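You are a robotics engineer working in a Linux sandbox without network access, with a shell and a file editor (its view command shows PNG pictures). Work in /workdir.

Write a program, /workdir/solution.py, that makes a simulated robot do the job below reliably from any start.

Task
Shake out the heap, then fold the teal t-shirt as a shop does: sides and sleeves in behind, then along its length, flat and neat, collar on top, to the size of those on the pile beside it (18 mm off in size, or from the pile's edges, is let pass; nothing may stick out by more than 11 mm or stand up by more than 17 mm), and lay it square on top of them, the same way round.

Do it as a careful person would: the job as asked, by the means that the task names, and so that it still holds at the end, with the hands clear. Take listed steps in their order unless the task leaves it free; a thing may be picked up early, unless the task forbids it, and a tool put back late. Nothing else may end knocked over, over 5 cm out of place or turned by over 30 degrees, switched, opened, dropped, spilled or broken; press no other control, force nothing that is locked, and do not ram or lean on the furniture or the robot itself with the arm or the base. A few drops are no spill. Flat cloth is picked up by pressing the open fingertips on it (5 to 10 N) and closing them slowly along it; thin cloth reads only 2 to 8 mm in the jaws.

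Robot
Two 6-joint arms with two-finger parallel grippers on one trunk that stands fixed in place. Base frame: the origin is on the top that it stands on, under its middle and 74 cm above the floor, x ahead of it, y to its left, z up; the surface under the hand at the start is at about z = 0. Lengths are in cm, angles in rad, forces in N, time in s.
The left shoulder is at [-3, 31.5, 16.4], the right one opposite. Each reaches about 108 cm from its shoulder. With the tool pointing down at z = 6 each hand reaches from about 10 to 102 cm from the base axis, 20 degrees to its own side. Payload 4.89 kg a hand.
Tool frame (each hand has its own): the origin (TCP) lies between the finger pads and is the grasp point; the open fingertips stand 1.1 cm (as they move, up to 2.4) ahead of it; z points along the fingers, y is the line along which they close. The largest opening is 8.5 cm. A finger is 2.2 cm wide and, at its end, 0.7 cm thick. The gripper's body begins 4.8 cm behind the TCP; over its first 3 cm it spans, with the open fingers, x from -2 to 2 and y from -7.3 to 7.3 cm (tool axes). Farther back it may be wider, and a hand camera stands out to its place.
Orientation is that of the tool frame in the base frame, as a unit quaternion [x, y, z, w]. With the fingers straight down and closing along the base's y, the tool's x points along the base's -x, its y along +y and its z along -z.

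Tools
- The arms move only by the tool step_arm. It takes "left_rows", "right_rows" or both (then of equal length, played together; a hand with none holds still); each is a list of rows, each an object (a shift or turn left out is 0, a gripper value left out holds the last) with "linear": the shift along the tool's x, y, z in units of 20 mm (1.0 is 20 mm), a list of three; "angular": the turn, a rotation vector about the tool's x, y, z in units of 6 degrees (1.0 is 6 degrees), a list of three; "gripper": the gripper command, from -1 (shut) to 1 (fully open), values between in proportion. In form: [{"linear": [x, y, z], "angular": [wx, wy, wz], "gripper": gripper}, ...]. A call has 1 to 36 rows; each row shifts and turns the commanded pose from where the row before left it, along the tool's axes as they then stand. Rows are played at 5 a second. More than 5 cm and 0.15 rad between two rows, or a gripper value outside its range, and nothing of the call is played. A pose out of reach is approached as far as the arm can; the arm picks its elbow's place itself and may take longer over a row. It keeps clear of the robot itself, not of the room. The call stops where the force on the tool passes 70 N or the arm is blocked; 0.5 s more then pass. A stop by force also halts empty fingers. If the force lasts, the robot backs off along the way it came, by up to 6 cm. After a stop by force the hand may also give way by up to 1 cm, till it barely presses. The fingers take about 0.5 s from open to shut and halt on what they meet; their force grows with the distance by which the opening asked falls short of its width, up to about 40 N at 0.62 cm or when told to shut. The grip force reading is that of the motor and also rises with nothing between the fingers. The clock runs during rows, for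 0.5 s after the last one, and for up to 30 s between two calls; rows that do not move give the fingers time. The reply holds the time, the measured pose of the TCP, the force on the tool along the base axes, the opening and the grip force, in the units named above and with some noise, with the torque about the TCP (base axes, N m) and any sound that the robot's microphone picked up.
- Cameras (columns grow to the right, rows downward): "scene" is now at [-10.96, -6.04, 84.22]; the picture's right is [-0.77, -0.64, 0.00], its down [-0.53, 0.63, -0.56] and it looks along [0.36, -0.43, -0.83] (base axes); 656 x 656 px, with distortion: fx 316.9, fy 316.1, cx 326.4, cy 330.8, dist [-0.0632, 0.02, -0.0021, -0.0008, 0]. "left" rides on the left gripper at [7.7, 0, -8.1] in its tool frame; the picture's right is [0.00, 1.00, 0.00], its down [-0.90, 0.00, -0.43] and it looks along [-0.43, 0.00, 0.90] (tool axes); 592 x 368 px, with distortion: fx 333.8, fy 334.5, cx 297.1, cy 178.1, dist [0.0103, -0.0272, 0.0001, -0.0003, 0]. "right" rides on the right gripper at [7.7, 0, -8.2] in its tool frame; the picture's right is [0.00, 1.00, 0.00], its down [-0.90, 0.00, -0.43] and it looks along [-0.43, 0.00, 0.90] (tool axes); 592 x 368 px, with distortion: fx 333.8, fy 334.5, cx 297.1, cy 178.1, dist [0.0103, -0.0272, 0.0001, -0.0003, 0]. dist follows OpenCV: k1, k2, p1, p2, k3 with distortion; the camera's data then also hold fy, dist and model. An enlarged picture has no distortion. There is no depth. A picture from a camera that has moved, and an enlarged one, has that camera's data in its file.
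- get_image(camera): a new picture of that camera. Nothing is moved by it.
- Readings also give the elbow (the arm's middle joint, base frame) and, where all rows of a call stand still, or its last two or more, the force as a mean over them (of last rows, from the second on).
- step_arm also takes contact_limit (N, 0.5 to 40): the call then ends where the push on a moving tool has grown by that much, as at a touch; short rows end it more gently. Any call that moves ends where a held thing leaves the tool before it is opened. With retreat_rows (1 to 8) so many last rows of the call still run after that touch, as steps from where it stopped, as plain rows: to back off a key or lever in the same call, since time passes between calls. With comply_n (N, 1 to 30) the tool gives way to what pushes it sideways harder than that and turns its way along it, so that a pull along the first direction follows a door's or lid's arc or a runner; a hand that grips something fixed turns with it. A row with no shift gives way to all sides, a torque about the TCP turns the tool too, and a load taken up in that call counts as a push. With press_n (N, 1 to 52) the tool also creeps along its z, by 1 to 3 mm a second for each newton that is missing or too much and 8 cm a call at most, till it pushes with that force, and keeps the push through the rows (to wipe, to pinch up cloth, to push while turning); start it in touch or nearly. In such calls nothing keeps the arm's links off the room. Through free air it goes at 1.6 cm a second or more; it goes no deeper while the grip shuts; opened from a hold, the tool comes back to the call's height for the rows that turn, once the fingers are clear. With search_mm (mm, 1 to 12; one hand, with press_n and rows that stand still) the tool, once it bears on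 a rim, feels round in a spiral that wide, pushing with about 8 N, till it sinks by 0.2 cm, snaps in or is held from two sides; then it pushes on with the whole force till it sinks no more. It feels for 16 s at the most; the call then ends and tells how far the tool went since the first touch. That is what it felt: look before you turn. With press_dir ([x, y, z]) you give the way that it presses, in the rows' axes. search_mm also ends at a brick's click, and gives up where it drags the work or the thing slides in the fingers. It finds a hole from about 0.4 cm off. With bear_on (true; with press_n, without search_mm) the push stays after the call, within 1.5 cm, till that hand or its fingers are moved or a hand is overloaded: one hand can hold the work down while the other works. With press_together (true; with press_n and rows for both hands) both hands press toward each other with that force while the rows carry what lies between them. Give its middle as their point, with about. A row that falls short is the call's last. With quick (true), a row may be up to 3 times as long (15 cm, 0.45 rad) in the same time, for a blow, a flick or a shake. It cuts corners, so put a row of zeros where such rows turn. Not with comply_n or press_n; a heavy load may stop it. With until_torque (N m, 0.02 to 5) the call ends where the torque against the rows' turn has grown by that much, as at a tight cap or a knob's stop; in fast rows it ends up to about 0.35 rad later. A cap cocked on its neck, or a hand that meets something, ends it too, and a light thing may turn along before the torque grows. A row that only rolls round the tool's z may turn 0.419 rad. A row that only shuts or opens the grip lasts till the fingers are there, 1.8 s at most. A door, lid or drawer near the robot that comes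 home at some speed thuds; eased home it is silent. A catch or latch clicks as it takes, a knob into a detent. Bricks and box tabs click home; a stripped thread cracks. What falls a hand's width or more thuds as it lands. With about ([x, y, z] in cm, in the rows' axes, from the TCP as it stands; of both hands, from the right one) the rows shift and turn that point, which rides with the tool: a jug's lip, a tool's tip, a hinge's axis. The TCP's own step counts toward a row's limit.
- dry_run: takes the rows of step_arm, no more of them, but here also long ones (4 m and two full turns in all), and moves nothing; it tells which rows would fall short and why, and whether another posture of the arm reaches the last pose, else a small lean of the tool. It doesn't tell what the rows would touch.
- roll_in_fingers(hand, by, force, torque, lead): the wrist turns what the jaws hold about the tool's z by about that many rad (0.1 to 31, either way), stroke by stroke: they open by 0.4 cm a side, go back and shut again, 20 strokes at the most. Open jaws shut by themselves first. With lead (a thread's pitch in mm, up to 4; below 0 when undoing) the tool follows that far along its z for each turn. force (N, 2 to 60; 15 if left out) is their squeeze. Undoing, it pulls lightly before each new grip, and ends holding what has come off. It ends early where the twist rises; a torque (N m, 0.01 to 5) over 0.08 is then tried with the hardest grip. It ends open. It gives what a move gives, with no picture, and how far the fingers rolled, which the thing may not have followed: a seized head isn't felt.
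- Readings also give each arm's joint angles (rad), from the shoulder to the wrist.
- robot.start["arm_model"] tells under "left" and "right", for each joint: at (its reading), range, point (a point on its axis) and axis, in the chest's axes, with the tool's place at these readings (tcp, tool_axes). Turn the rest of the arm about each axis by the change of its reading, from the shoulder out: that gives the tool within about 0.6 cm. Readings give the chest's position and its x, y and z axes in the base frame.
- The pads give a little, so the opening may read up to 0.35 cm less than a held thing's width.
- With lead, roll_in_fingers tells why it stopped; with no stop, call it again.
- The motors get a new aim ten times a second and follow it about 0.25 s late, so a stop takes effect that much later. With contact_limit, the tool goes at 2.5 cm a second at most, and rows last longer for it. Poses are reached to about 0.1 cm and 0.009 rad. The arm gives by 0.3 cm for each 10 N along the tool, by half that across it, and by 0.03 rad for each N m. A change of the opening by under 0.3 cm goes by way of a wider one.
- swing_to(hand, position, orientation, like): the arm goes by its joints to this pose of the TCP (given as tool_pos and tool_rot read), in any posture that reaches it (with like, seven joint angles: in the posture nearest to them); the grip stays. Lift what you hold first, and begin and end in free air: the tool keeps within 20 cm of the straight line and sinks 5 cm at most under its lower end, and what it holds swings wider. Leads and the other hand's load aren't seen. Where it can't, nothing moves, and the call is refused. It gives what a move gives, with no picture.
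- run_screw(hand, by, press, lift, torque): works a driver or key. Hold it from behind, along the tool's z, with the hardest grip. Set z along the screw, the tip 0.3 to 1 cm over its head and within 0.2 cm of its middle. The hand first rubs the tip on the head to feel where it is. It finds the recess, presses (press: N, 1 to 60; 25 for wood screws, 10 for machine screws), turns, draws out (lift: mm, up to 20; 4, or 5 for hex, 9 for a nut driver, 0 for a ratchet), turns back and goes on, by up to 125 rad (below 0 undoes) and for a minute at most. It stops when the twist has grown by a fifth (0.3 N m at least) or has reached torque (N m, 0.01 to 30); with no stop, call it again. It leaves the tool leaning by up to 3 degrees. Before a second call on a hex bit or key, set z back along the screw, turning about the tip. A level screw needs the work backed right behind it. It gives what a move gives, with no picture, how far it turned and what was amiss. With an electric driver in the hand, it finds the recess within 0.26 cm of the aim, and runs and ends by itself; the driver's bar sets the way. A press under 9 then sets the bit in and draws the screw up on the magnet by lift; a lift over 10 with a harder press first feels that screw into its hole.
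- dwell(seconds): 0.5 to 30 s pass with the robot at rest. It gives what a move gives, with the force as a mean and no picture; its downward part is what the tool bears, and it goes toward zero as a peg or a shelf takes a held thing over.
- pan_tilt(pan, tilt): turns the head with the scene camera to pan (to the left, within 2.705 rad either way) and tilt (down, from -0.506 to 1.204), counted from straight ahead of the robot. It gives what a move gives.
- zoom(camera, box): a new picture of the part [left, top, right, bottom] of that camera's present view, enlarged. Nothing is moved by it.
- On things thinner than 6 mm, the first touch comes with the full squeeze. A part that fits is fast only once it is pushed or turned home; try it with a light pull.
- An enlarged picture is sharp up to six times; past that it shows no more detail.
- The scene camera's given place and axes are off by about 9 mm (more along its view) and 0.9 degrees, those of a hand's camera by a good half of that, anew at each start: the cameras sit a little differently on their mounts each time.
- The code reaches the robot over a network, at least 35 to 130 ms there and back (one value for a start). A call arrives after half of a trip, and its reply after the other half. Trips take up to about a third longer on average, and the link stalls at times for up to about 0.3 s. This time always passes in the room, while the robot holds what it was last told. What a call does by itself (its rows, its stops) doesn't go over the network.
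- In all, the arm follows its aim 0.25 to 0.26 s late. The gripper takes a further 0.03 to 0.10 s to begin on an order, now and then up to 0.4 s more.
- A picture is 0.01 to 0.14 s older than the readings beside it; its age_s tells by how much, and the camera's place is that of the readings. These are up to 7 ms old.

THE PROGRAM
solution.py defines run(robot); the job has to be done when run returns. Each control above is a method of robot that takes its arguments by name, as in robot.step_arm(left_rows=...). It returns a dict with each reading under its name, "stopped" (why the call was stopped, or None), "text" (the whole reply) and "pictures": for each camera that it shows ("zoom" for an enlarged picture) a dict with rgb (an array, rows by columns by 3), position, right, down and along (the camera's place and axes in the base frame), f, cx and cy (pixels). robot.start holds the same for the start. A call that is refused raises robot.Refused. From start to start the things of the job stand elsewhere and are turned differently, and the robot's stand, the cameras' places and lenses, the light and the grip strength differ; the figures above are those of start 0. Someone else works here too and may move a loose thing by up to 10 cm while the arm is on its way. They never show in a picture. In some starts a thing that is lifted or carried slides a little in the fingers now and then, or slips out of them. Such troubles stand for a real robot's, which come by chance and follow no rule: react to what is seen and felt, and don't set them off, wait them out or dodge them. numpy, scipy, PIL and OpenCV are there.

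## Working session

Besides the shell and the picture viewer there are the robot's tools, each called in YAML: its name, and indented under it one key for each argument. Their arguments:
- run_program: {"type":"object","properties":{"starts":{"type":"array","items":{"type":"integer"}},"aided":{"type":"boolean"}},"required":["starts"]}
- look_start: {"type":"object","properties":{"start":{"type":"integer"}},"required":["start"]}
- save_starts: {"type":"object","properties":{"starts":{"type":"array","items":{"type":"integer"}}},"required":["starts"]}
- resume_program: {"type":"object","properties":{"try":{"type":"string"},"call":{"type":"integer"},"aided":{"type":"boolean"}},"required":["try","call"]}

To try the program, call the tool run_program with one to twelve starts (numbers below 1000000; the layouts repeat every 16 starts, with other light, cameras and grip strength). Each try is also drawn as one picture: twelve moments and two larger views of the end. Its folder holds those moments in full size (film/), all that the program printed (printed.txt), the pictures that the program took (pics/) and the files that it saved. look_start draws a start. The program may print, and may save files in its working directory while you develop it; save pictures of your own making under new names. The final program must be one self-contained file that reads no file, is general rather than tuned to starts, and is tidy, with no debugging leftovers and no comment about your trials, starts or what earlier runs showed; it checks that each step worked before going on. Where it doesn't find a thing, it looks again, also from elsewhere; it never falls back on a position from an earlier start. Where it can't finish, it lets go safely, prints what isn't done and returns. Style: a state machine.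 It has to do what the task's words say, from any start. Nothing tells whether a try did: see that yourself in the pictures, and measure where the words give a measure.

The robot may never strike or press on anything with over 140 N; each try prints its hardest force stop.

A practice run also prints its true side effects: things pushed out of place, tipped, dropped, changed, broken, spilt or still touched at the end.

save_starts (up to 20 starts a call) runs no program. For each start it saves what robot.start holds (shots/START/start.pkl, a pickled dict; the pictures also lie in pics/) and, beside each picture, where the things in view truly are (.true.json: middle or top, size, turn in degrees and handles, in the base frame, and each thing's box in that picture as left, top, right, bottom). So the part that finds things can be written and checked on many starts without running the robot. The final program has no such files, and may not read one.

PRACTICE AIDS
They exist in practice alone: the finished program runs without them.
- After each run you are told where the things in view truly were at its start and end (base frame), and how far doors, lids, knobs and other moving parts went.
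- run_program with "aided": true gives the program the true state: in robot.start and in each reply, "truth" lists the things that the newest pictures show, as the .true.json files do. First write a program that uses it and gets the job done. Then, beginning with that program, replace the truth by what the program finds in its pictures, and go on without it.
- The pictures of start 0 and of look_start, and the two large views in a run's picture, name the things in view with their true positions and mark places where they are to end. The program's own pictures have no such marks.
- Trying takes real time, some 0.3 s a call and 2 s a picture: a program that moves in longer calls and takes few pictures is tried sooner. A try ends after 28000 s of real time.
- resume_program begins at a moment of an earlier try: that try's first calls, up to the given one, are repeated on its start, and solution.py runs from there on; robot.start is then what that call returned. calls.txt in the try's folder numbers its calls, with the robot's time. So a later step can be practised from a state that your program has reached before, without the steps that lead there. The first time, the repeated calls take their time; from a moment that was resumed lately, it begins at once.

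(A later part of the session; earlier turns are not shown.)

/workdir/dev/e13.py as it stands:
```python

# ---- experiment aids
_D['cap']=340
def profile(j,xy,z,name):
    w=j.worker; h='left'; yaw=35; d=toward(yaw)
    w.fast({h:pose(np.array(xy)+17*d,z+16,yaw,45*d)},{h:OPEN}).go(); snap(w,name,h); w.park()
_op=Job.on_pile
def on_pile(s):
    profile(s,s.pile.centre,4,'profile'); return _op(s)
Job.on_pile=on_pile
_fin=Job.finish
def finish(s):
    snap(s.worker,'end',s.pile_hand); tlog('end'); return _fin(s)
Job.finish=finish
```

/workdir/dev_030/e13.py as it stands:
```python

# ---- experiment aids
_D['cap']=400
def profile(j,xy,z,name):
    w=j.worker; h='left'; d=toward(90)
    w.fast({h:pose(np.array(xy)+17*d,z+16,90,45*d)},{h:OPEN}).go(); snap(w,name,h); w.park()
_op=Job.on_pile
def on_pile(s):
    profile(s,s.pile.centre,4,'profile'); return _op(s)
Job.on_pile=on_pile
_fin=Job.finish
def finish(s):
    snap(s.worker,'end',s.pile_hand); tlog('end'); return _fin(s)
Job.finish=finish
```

```bash
cd /workdir && ls dev | head -80 && wc -l dev/p*.py dev/dbg.py dev/e13.py && cat dev/p0_head.py
```

```text
arm.py
build.sh
dbg.py
e1.py
e10.py
e11.py
e12.py
e13.py
e14.py
e2.py
e3.py
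e4.py
e5.py
e6.py
e7.py
e8.py
e9.py
fold.py
lib0.py
lib1.py
m6.py
m7.py
m8.py
m9.py
mock.py
mont.py
ms.sh
ov.py
overs.py
p0_head.py
p1_see.py
p2_skill.py
p3_job.py
seq.py
shape.py
sub.py
t1.py
t2.py
t3.py
t4.py
t5.py
t6.py
t8.py
tools.py
topview.py
unfold.py
vis_old.py
  229 dev/p0_head.py
  388 dev/p1_see.py
  251 dev/p2_skill.py
  645 dev/p3_job.py
   54 dev/dbg.py
   14 dev/e13.py
 1581 total
"""Shakes out the teal t-shirt, folds it as a shop does and lays it on the pile.

The shirt is hung by its corners until it lies face down with the collar toward the robot.
Its sides are folded in and its shoulders are folded over onto the hem. The pile is then slid to
where both hands reach it, the folded shirt is drawn up onto it, and the pile is pushed home.

Lengths are in cm and angles in degrees, unless a name says otherwise.
"""
from collections import Counter, namedtuple
from contextlib import suppress

import cv2
import numpy as np
from scipy import ndimage, optimize
from scipy.spatial.transform import Rotation

HANDS = ("left", "right")
SIDE = {"left": 1, "right": -1}
OTHER = {"left": "right", "right": "left"}
DOWN = np.diag([-1.0, 1.0, -1.0])
TIP = 2.4
OPEN = 8.5
X, Y = np.eye(2)
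# The arm: height of its shoulder, lengths of its links, and the way from the fingertips to the wrist.
SHOULDER, UPPER_ARM, FOREARM, WRIST_LINK, WRIST_OFFSET, WRIST = 16.3, 42.5, 39.2, 10.0, 13.3, 25.0
# Knuckles, camera and wrist as balls in the tool frame.
BULGES = np.array([[0, 6, -7, 1], [0, -6, -7, 1], [7.7, 0, -8.2, 2.5], [0, 0, -23, 6], [0, 0, -28, 5]])


class Setback(Exception):
    """A step went wrong in a way that letting go and looking again may mend."""


# ------------------------------------------------------------------ geometry

def every(hands, value):
    return {hand: value for hand in hands}


def unit(v):
    v = np.asarray(v, float)
    return v / max(np.linalg.norm(v), 1e-9)


def turned(xy, radians):
    c, s = np.cos(radians), np.sin(radians)
    return np.stack([c * xy[..., 0] - s * xy[..., 1], s * xy[..., 0] + c * xy[..., 1]], -1)


def left_of(d):
    return np.array([-d[1], d[0]])


def heading(d):
    return np.degrees(np.arctan2(d[1], d[0]))


def toward(degrees):
    return turned(X, np.radians(degrees))


def nearest(angle, wanted, period=360):
    return wanted + (angle - wanted + period / 2) % period - period / 2


def jaw_yaw(d, wanted):
    """The yaw nearest to the wanted one at which the jaws close along d."""
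    return nearest(heading(d) - 90, wanted, 180)


def pose(xy, z, yaw=0.0, lean=(0.0, 0.0)):
    """Place of the shut fingertips, yaw, and the way that the gripper's body leans (degrees)."""
    return np.array([*xy, z, yaw, *lean], float)


def shifted(p, xy=(0.0, 0.0), z=0.0, lean=(0.0, 0.0)):
    return p + pose(xy, z, 0, lean)


def tool_frame(p):
    swing = Rotation.from_rotvec(np.radians([-p[5], p[4], 0]))
    axes = (swing * Rotation.from_euler("z", p[3], degrees=True)).as_matrix() @ DOWN
    return p[:3] - TIP * axes[:, 2], axes


# -------------------------------------------------------------------- motion

class Arms:
    """Keeps the commanded poses, gathers rows for both hands and plays them."""

    def __init__(self, robot):
        self.robot = robot
        self.reading = robot.start
        self.rows = []
        self.at = {h: self.measured(h) for h in HANDS}
        self.base = {h: np.array(robot.start["arm_model"][h]["point"][0][:2]) for h in HANDS}
        self.wall = 60.0
        self.side_wall = every(HANDS, 200.0)
        self.cast = {}

    def measured(self, hand):
        axes = Rotation.from_quat(self.reading[hand + "_tool_rot"]).as_matrix()
        up = -axes[:, 2]
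        lean = unit(up[:2]) * np.degrees(np.arccos(np.clip(up[2], -1, 1)))
        level = tool_frame(pose((0, 0), 0, 0, lean))[1].T @ axes
        joints = np.degrees(self.reading[hand + "_joint angles"])
        yaw = nearest(-heading(level[:2, 0]), SIDE[hand] * (joints[-1] - joints[0]))
        return np.r_[self.reading[hand + "_tool_pos"] - TIP * up, yaw, lean]

    def unloaded(self, hand):
        """The measured pose less what the arm gives under its load."""
        p, force = self.measured(hand), np.array(self.reading[hand + "_force"])
        along = tool_frame(p)[1][:, 2]
        p[:3] -= 0.015 * (force + along * (along @ force))
        return p

    def bearing(self, hand, xy):
        """The heading of the arm's plane, which is also the yaw at which the last joint is in mid range."""
        away = xy - self.base[hand]
        return heading(away) + SIDE[hand] * np.degrees(np.arcsin(min(1, WRIST_OFFSET / np.linalg.norm(away))))

    def elbow(self, hand, wrist, up):
        plane = toward(self.bearing(hand, wrist[:2]))
        joint = wrist - WRIST_LINK * unit(np.cross([*left_of(plane), 0], up))
        out, high = (joint[:2] - self.base[hand]) @ plane, joint[2] - SHOULDER
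        far = np.hypot(out, high)
        bend = np.arccos(np.clip((UPPER_ARM ** 2 + far ** 2 - FOREARM ** 2) / (2 * UPPER_ARM * far), -1, 1))
        return self.base[hand] + plane * UPPER_ARM * np.cos(np.arctan2(high, out) + bend)

    def roomward(self, hand, xy):
        """The way to lean that unfolds the arm: ahead, and inward for places between the bases."""
        return unit(X + Y * SIDE[hand] * min(0, SIDE[hand] * unit(xy - self.base[hand])[1]))

    def wall_lean(self, hand, p):
        """The least lean that must be added to a pose to keep the gripper and the elbow off the walls."""
        def trespass(lean):
            place, axes = tool_frame(shifted(p, lean=lean))
            balls = place + BULGES[:, :3] @ axes.T
            elbow = self.elbow(hand, p[:3] - WRIST * axes[:, 2], -axes[:, 2])
            return ((balls[:, 0] + BULGES[:, 3]).max() - self.wall - 0.8, SIDE[hand] * elbow[1] + 7.5 - self.side_wall[hand],
                    (BULGES[:, 3] + 2 - balls[:, 2]).max(), 0)

        ahead, aside, _, _ = trespass(0 * X)
        if max(ahead, aside) <= 0:
            return 0 * X
        d = -X if ahead > aside else self.roomward(hand, p[:2])
        return d * min(range(0, 47, 2), key=lambda lean: max(trespass(lean * d)) + 0.01 * lean)

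    def call(self, name, **arguments):
        reply = getattr(self.robot, name)(**arguments)
        if "left_tool_pos" in reply:
            self.reading = reply
        return reply

    def to(self, goals=None, grip=None, step=4.5, turn=0.135, rows=1):
        """Queues a straight move. grip maps a hand to an opening, or to a first and a last one."""
        goals = {h: shifted(goal, lean=self.wall_lean(h, goal)) for h, goal in (goals or {}).items()}
        for hand, goal in goals.items():
            change = goal - self.at[hand]
            angle = np.radians(np.linalg.norm(change[3:]))
            way = np.linalg.norm(change[:3]) + TIP * np.radians(np.linalg.norm(change[4:]))
            rows = max(rows, int(np.ceil(way / step)), int(np.ceil(angle / turn)))
        start, lean = dict(self.at), every(goals, 0 * X)
        for k in range(1, rows + 1):
            row = {h: {} for h in {*goals, *(grip or ())}}
            for hand, goal in goals.items():
                place, axes = tool_frame(self.at[hand])
                between = start[hand] + (goal - start[hand]) * k / rows
                lean[hand] = lean[hand] + np.clip(self.wall_lean(hand, between) - lean[hand], -4, 4)
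                self.at[hand] = shifted(between, lean=lean[hand])
                new_place, new_axes = tool_frame(self.at[hand])
                row[hand]["linear"] = (axes.T @ (new_place - place) / 2).tolist()
                row[hand]["angular"] = (Rotation.from_matrix(axes.T @ new_axes).as_rotvec(degrees=True) / 6).tolist()
            for hand, width in (grip or {}).items():
                first, last = np.broadcast_to(width, 2)
                row[hand]["gripper"] = float(2 * (first + (last - first) * k / rows) / OPEN - 1)
            self.rows.append(row)
        return self

    def fast(self, goals, grip=None):
        return self.to(goals, grip, step=12, turn=0.33)

    def by(self, hands, xy=(0.0, 0.0), z=0.0, **options):
        return self.to({h: shifted(self.at[h], xy[h] if isinstance(xy, dict) else xy, z) for h in hands}, **options)

    def wait(self, rows=1):
        return self.to(rows=rows)

    def reachable(self, *stops):
        """Whether the arms could pass through these goals, by the robot's own dry run."""
        at, rows, self.rows = dict(self.at), self.rows, []
        for goals in stops:
            self.fast(goals)
        trial = {h + "_rows": [row.get(h, {}) for row in self.rows[:36]] for h in stops[0]}
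        self.at, self.rows = at, rows
        return "fall short" not in self.call("dry_run", **trial)["text"]

    def go(self, **options):
        """Plays the queued rows; raises Setback unless the hands arrive or a touch was asked for."""
        rows, self.rows = self.rows, []
        if not rows:
            return
        hands = [h for h in HANDS if any(h in row for row in rows)] or ["left"]
        feeling = "press_n" in options or "contact_limit" in options
        if not feeling:
            options["quick"] = any(np.linalg.norm(r.get("linear", 0)) > 2.45 or np.linalg.norm(r.get("angular", 0)) > 1.4
                                   for row in rows for r in row.values())
        for first in range(0, len(rows), 36):
            part = {h + "_rows": [row.get(h, {}) for row in rows[first:first + 36]] for h in hands}
            reply = self.call("step_arm", **part, **options)
            if reply["stopped"] or "out of reach" in reply["text"]:
                break
        off = max(np.linalg.norm(self.measured(h)[:3] - self.at[h][:3]) for h in hands)
        for hand in hands:
            error = self.unloaded(hand) - self.at[hand]
            if np.linalg.norm(error[3:]) < (4 if feeling else 1.2):
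                error *= [1 if feeling or off > 1.2 else 0.5] * 3 + [0] * 3
            self.at[hand] = self.at[hand] + error
        if not feeling and (reply["stopped"] or off > 2):
            raise Setback(reply["stopped"] or "a hand did not get where it was sent")

    def picture(self, camera, box=None):
        if box is None:
            picture = self.call("get_image", camera=camera)["pictures"][camera]
        else:
            picture = self.call("zoom", camera=camera, box=list(box))["pictures"]["zoom"]
        if camera not in self.cast:
            self.cast[camera] = colour_cast(picture)
        return {**picture, "cast": self.cast[camera]}
```

```bash
cd /workdir && cat dev/p2_skill.py
```

```text
# -------------------------------------------------------------------- skills

Grip = namedtuple("Grip", "xy out yaw bite lean", defaults=[(0, 0)])
PARK = {h: pose((46, SIDE[h] * 20), 42) for h in HANDS}
ASIDE = {h: pose((50, SIDE[h] * 30), 30) for h in HANDS}
GAP = 1.0
PILE_HEIGHT = 4.1


class Worker(Arms):
    """The moves that the job is made of."""

    def __init__(self, robot):
        super().__init__(robot)
        self.holding = set()
        self.misses = 0

    def leaning(self, hand, xy, z, yaw, radius=26, least=0):
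        """A pose tipped about the jaws' line far enough to keep the wrist off its own base."""
        away = xy - self.base[hand]
        d = toward(yaw) * (1 if least or toward(yaw) @ away >= 0 else -1)
        tilt = next((t for t in range(least, 40) if np.linalg.norm(away + WRIST * np.sin(np.radians(t)) * d) >= radius), 40)
        return pose(xy, z, yaw, d * tilt)

    def hovering(self, grips, z):
        return {h: self.with_room(h, self.leaning(h, np.minimum(g.xy, (self.wall - 9, 99)), z, g.yaw), 24)
                for h, g in grips.items()}

    def can_pinch(self, grips):
        """Whether the hands get at these grips, with some room to spare toward the other arm."""
        low = {h: self.leaning(h, g.xy - g.out + 2.5 * unit(self.base[OTHER[h]] - g.xy), 2, g.yaw) for h, g in grips.items()}
        for hand, grip in grips.items():
            own, other, mast = (np.linalg.norm(grip.xy - xy) for xy in (self.base[hand], self.base[OTHER[hand]], X))
            if own > 86 or other < 19 or mast < 10 or np.linalg.norm(low[hand][4:]) > 22 or grip.xy[0] > self.wall - 6:
                return False
        return self.reachable(self.hovering(grips, 14), low)

    def bite(self, least):
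        """How far in from the edge to pinch: farther after each pinch that caught nothing."""
        return least + 0.7 * min(self.misses, 2)

    def grip_for(self, hand, xy, out, bite=2.6, later=0.0):
        """A grip across the edge, with the yaw that leaves the wrist and its camera most room, also for a later turn."""
        def cost(yaw):
            camera = xy - 10 * toward(yaw)
            cramped = (camera[0] > self.wall - 3 or np.linalg.norm(camera - (1, 0)) < 9
                       or min(np.linalg.norm(camera - base) for base in self.base.values()) < 21)
            now = abs(self.bearing(hand, xy) - yaw)
            then = abs(self.bearing(hand, (36, SIDE[hand] * 16)) - yaw - later)
            return max(now, then) + 80 * cramped + 200 * (now > 168)

        return Grip(xy, out, min(jaw_yaw(out, 0) + np.array([-180, 0, 180]), key=cost), self.bite(bite))

    def park(self, places=PARK):
        low = [h for h in places if self.at[h][2] < 14]
        if low:
            self.fast({h: shifted(self.at[h], z=18 - self.at[h][2]) for h in low})
        self.fast(places, every(places, OPEN)).go()

    def with_room(self, hand, place, radius):
        """The pose swung about the point below it, by as little as gives the wrist and the elbow room."""
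        d = self.roomward(hand, place[:2])
        for more in range(0, 41, 2):
            swung = shifted(place, place[2] * np.radians(more) * d, lean=more * d)
            wrist = swung[:2] + WRIST * np.sin(np.radians(swung[4:]))
            if np.linalg.norm(wrist - self.base[hand]) > radius and self.wall_lean(hand, swung)[0] <= 0:
                break
        return swung

    def picture_from_above(self, hand, xy, yaw, tilt, height=30):
        d = toward(yaw)
        self.fast({hand: self.with_room(hand, pose(xy + 2 * d, height, yaw, tilt * d), 32)}, {hand: OPEN}).go()
        return self.picture(hand)

    def aim(self, hand, shirt, xy, z):
        """The shift that brings the known outline near xy onto what the hand's camera sees."""
        plan = Plan.around(xy, 13, 0.15)
        seen = see_shirt(self.picture(hand), plan, z)
        known = shirt.edge[np.linalg.norm(shirt.edge - xy, axis=1) < 7.5]
        if seen is None or plan.sample(seen.outside, xy[None])[0] > 5:
            raise Setback("the shirt is not under the hand")
        if len(known) < 10:
            return 0 * X
        shifts = Plan.around((0, 0), 4, 0.2).xy.reshape(-1, 2)
        misfit = np.minimum(abs(plan.sample(seen.outside, known[::2] + shifts[:, None])), 1.2).mean(1)
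        best = (misfit + 0.01 * np.linalg.norm(shifts, axis=1)).argmin()
        note("aim", hand, shifts[best], misfit[best])
        if misfit[best] > 0.7:
            raise Setback("the shirt has moved")
        return shifts[best]

    def locate(self, grips, shirt, level=0.0, thickness=0.4, hover=14):
        """Brings the hands over their grips and tells where their own cameras see these."""
        self.fast(self.hovering(grips, level + hover), every(grips, OPEN)).go()
        return {h: g.xy + self.aim(h, shirt, g.xy, level + thickness) for h, g in grips.items()}

    def pinch(self, grips, shirt, level=0.0, thickness=0.4, hover=14, press=8):
        """One finger presses on the cloth a bite from its edge, the other sweeps the edge up to it."""
        hands = list(grips)
        edges = self.locate(grips, shirt, level, thickness, hover)
        widths = {h: g.bite + GAP for h, g in grips.items()}
        for z, step in ((level + 3.5, 4.5), (level + min(thickness, 1.0) - 0.1, 2)):
            self.to({h: shifted(self.leaning(h, edges[h] + (GAP - widths[h] / 2) * g.out, z, g.yaw), lean=g.lean)
                     for h, g in grips.items()}, widths, step)
        self.go()
        self.by(hands, rows=3)
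        self.by(hands, {h: (0.3 - widths[h]) / 2 * g.out for h, g in grips.items()}, grip=every(hands, 0), rows=2)
        self.holding.update(hands)
        self.by(hands).go(press_n=press)
        weak = [h for h in hands if self.reading[h + "_grip_force"] < 15]
        if weak:
            self.by(hands, z=0.2, grip={h: self.reading[h + "_opening"] + 0.35 for h in weak})
            self.by(hands, z=0.2, grip=every(weak, 0), rows=2).go()
        self.misses += 1
        self.check_hold()
        self.misses = 0
        return edges

    def check_hold(self):
        for hand in self.holding:
            if self.reading[hand + "_opening"] < 0.1:
                raise Setback("the %s hand holds nothing" % hand)

    def release(self, ahead, comb=3.5):
        """Opens, then strokes the pinched edge flat with the inner finger before lifting off."""
        hands = list(ahead)
        self.go()
        self.check_hold()
        self.holding.difference_update(hands)
        self.by(hands, {h: 1.5 * ahead[h] for h in hands}, grip=every(hands, (0.6, 3.0)), rows=3).wait()
        ends = {h: self.at[h][:2] + comb * ahead[h] for h in hands}
        strokes = {h: np.clip(ends[h], (7.3, -99), (self.wall - 5.3, 99)) - self.at[h][:2] for h in hands}
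        self.by(hands, strokes, rows=2).by(hands, z=8).go()

    def shake(self, hands, amplitude):
        for _ in range(2):
            self.by(hands, z=-amplitude, step=15).wait().by(hands, z=amplitude, step=15).wait()
        self.wait().go()
        self.check_hold()

    def arc(self, ends, heights, rows, lean=0 * X):
        """Queues the path on which pinched cloth turns over a fold without dragging what lies flat."""
        starts = {h: self.at[h].copy() for h in ends}
        for s in np.linspace(0, 1, rows + 1)[1:]:
            goals = {}
            for hand, start in starts.items():
                way = ends[hand] - start[:2]
                rise = 0.39 * np.linalg.norm(way) * abs(np.sin(np.pi * s)) ** 1.2
                goals[hand] = pose(start[:2] + way * (0.7 * s + 0.15 * (1 - np.cos(np.pi * s))),
                                   start[2] + (heights[hand] - start[2]) * s + rise, start[3], lean * s)
            self.to(goals, step=15)

    def pair(self):
        """Middle of the two hands, the turn of their line from the y axis, and their distance."""
        left, right = (self.at[h][:2] for h in HANDS)
        return (left + right) / 2, nearest(heading(left - right) - 90, 0), np.linalg.norm(left - right)

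    def both(self, middle, z, turn=0.0, width=None, lean=(0, 0), yaws=None, step=10.0):
        """Queues a move of both hands as a pair; their yaws go along with their line unless given."""
        middle0, turn0, width0 = self.pair()
        starts = {h: self.at[h].copy() for h in HANDS}
        width = width or width0
        parts = max(1, int(np.ceil(abs(turn - turn0) / 18)))
        for s in np.linspace(0, 1, parts + 1)[1:]:
            half = toward(90 + turn0 + (turn - turn0) * s) * (width0 + (width - width0) * s) / 2
            goals = {}
            for hand, start in starts.items():
                end = pose((0, 0), z, yaws[hand] if yaws else start[3] + turn - turn0, lean)
                goal = start + (end - start) * s
                goal[:2] = middle0 + (middle - middle0) * s + SIDE[hand] * half
                bearing = self.bearing(hand, goal[:2])
                goal[3] = np.clip(goal[3], bearing - 165, bearing + 165)
                goals[hand] = goal
            self.to(goals, step=step, turn=0.33)
        return self

    def on_tips(self, hand, xy, height, yaw, radius, least):
        """A leaning pose in which the lowest edges of the open fingertips are at this place."""
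        place = self.leaning(hand, xy, 0, yaw, radius, least)
        tilt = np.radians(np.linalg.norm(place[4:]))
        return shifted(place, (1.1 * np.cos(tilt) - 1.3 * np.sin(tilt)) * toward(yaw),
                       height + 1.1 * np.sin(tilt) - 1.3 * np.cos(tilt))

    def follow(self, hand, path, place):
        """Takes the hand along a path of (xy, heading), in calls that each gather speed gently."""
        points = np.array([(*xy, angle) for xy, angle in path])
        along = np.r_[0, np.cumsum(np.linalg.norm(np.diff(points, axis=0) * (1, 1, 0.6), axis=1))]
        done = 0.0
        while done < along[-1]:
            for step in [0.2, 0.4, 0.8, 1.3] + [2.2] * 30:
                if done < along[-1]:
                    done += step
                    x, y, angle = (np.interp(done, along, column) for column in points.T)
                    self.to({hand: place(np.array([x, y]), angle)})
            self.go()

    def drag(self, hand, pile, path, d):
        """Slides the pile along a path of (centre, heading), pressing on it toward d of its middle."""
        def over(centre, angle, height):
            yaw = heading(d) + angle - heading(pile.axis)
            place = self.on_tips(hand, centre + 5.5 * toward(yaw), height, yaw, 33, 15)
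            return shifted(place, z=0.014 * np.linalg.norm(place[4:]))  # a leaning arm gives less

        def height():
            return self.at[hand][2] - over(*start, 0)[2]

        start = pile.centre, heading(pile.axis)
        self.fast({hand: over(*start, PILE_HEIGHT + 2.3)}, {hand: OPEN}).go()
        self.by([hand], z=-5.5, step=1).go(contact_limit=5)
        if height() < PILE_HEIGHT - 2.5:
            raise Setback("the pile is not under the hand")
        self.by([hand], rows=9).go(press_n=31)
        pressed = height() - 0.05
        self.follow(hand, [start, *path], lambda centre, angle: over(centre, angle, pressed))
        with suppress(Setback):
            self.by([hand], z=4, grip={hand: OPEN}).go()
        self.by([hand], z=PILE_HEIGHT + 6 - height()).go()

    def push(self, hand, path):
        """Pushes with both open fingertips just over the table, along a path of (xy, the way that they lean)."""
        def tips(xy, yaw, height):
            return self.on_tips(hand, xy, height, yaw, 25, 19)

        start, yaw = path[0]
        behind = start + 2.5 * toward(yaw), yaw
        self.fast({hand: tips(*behind, 16)}, {hand: OPEN - 0.5}).to({hand: tips(*behind, 0.8)}).go()
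        self.by([hand], z=-1.6, step=0.3).go(contact_limit=3)
        height = self.at[hand][2] - tips(*behind, 0)[2] + 0.15
        self.to({hand: tips(*behind, height)})
        self.follow(hand, [behind, *path], lambda xy, angle: tips(xy, angle, height))
        self.by([hand], 2 * toward(path[-1][1]), grip={hand: OPEN}).by([hand], z=14).go()

    def let_go(self, level):
        """Lowers whatever the hands still hold onto the table, opens them and lifts them clear."""
        self.rows = []
        self.at = {h: self.unloaded(h) for h in HANDS}
        loaded = [h for h in self.holding if self.reading[h + "_opening"] >= 0.1 and self.at[h][2] > level + 8]
        self.holding.clear()
        if len(loaded) == 2:
            self.both(np.array([38, 0]), self.at["left"][2], step=8).both(np.array([38, 0]), level + 5, step=8).go()
        elif loaded:
            self.to({h: pose(np.clip(self.at[h][:2], (30, -20), (self.wall - 14, 24)), level + 5, self.at[h][3])
                     for h in loaded}, step=8, turn=0.3).go()
        with suppress(Setback):
            self.to(grip=every(HANDS, 4.0), rows=3).by(HANDS, z=6).go()
        for hand in HANDS:
            with suppress(Setback):
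                self.park({hand: PARK[hand]})
        self.park()
```

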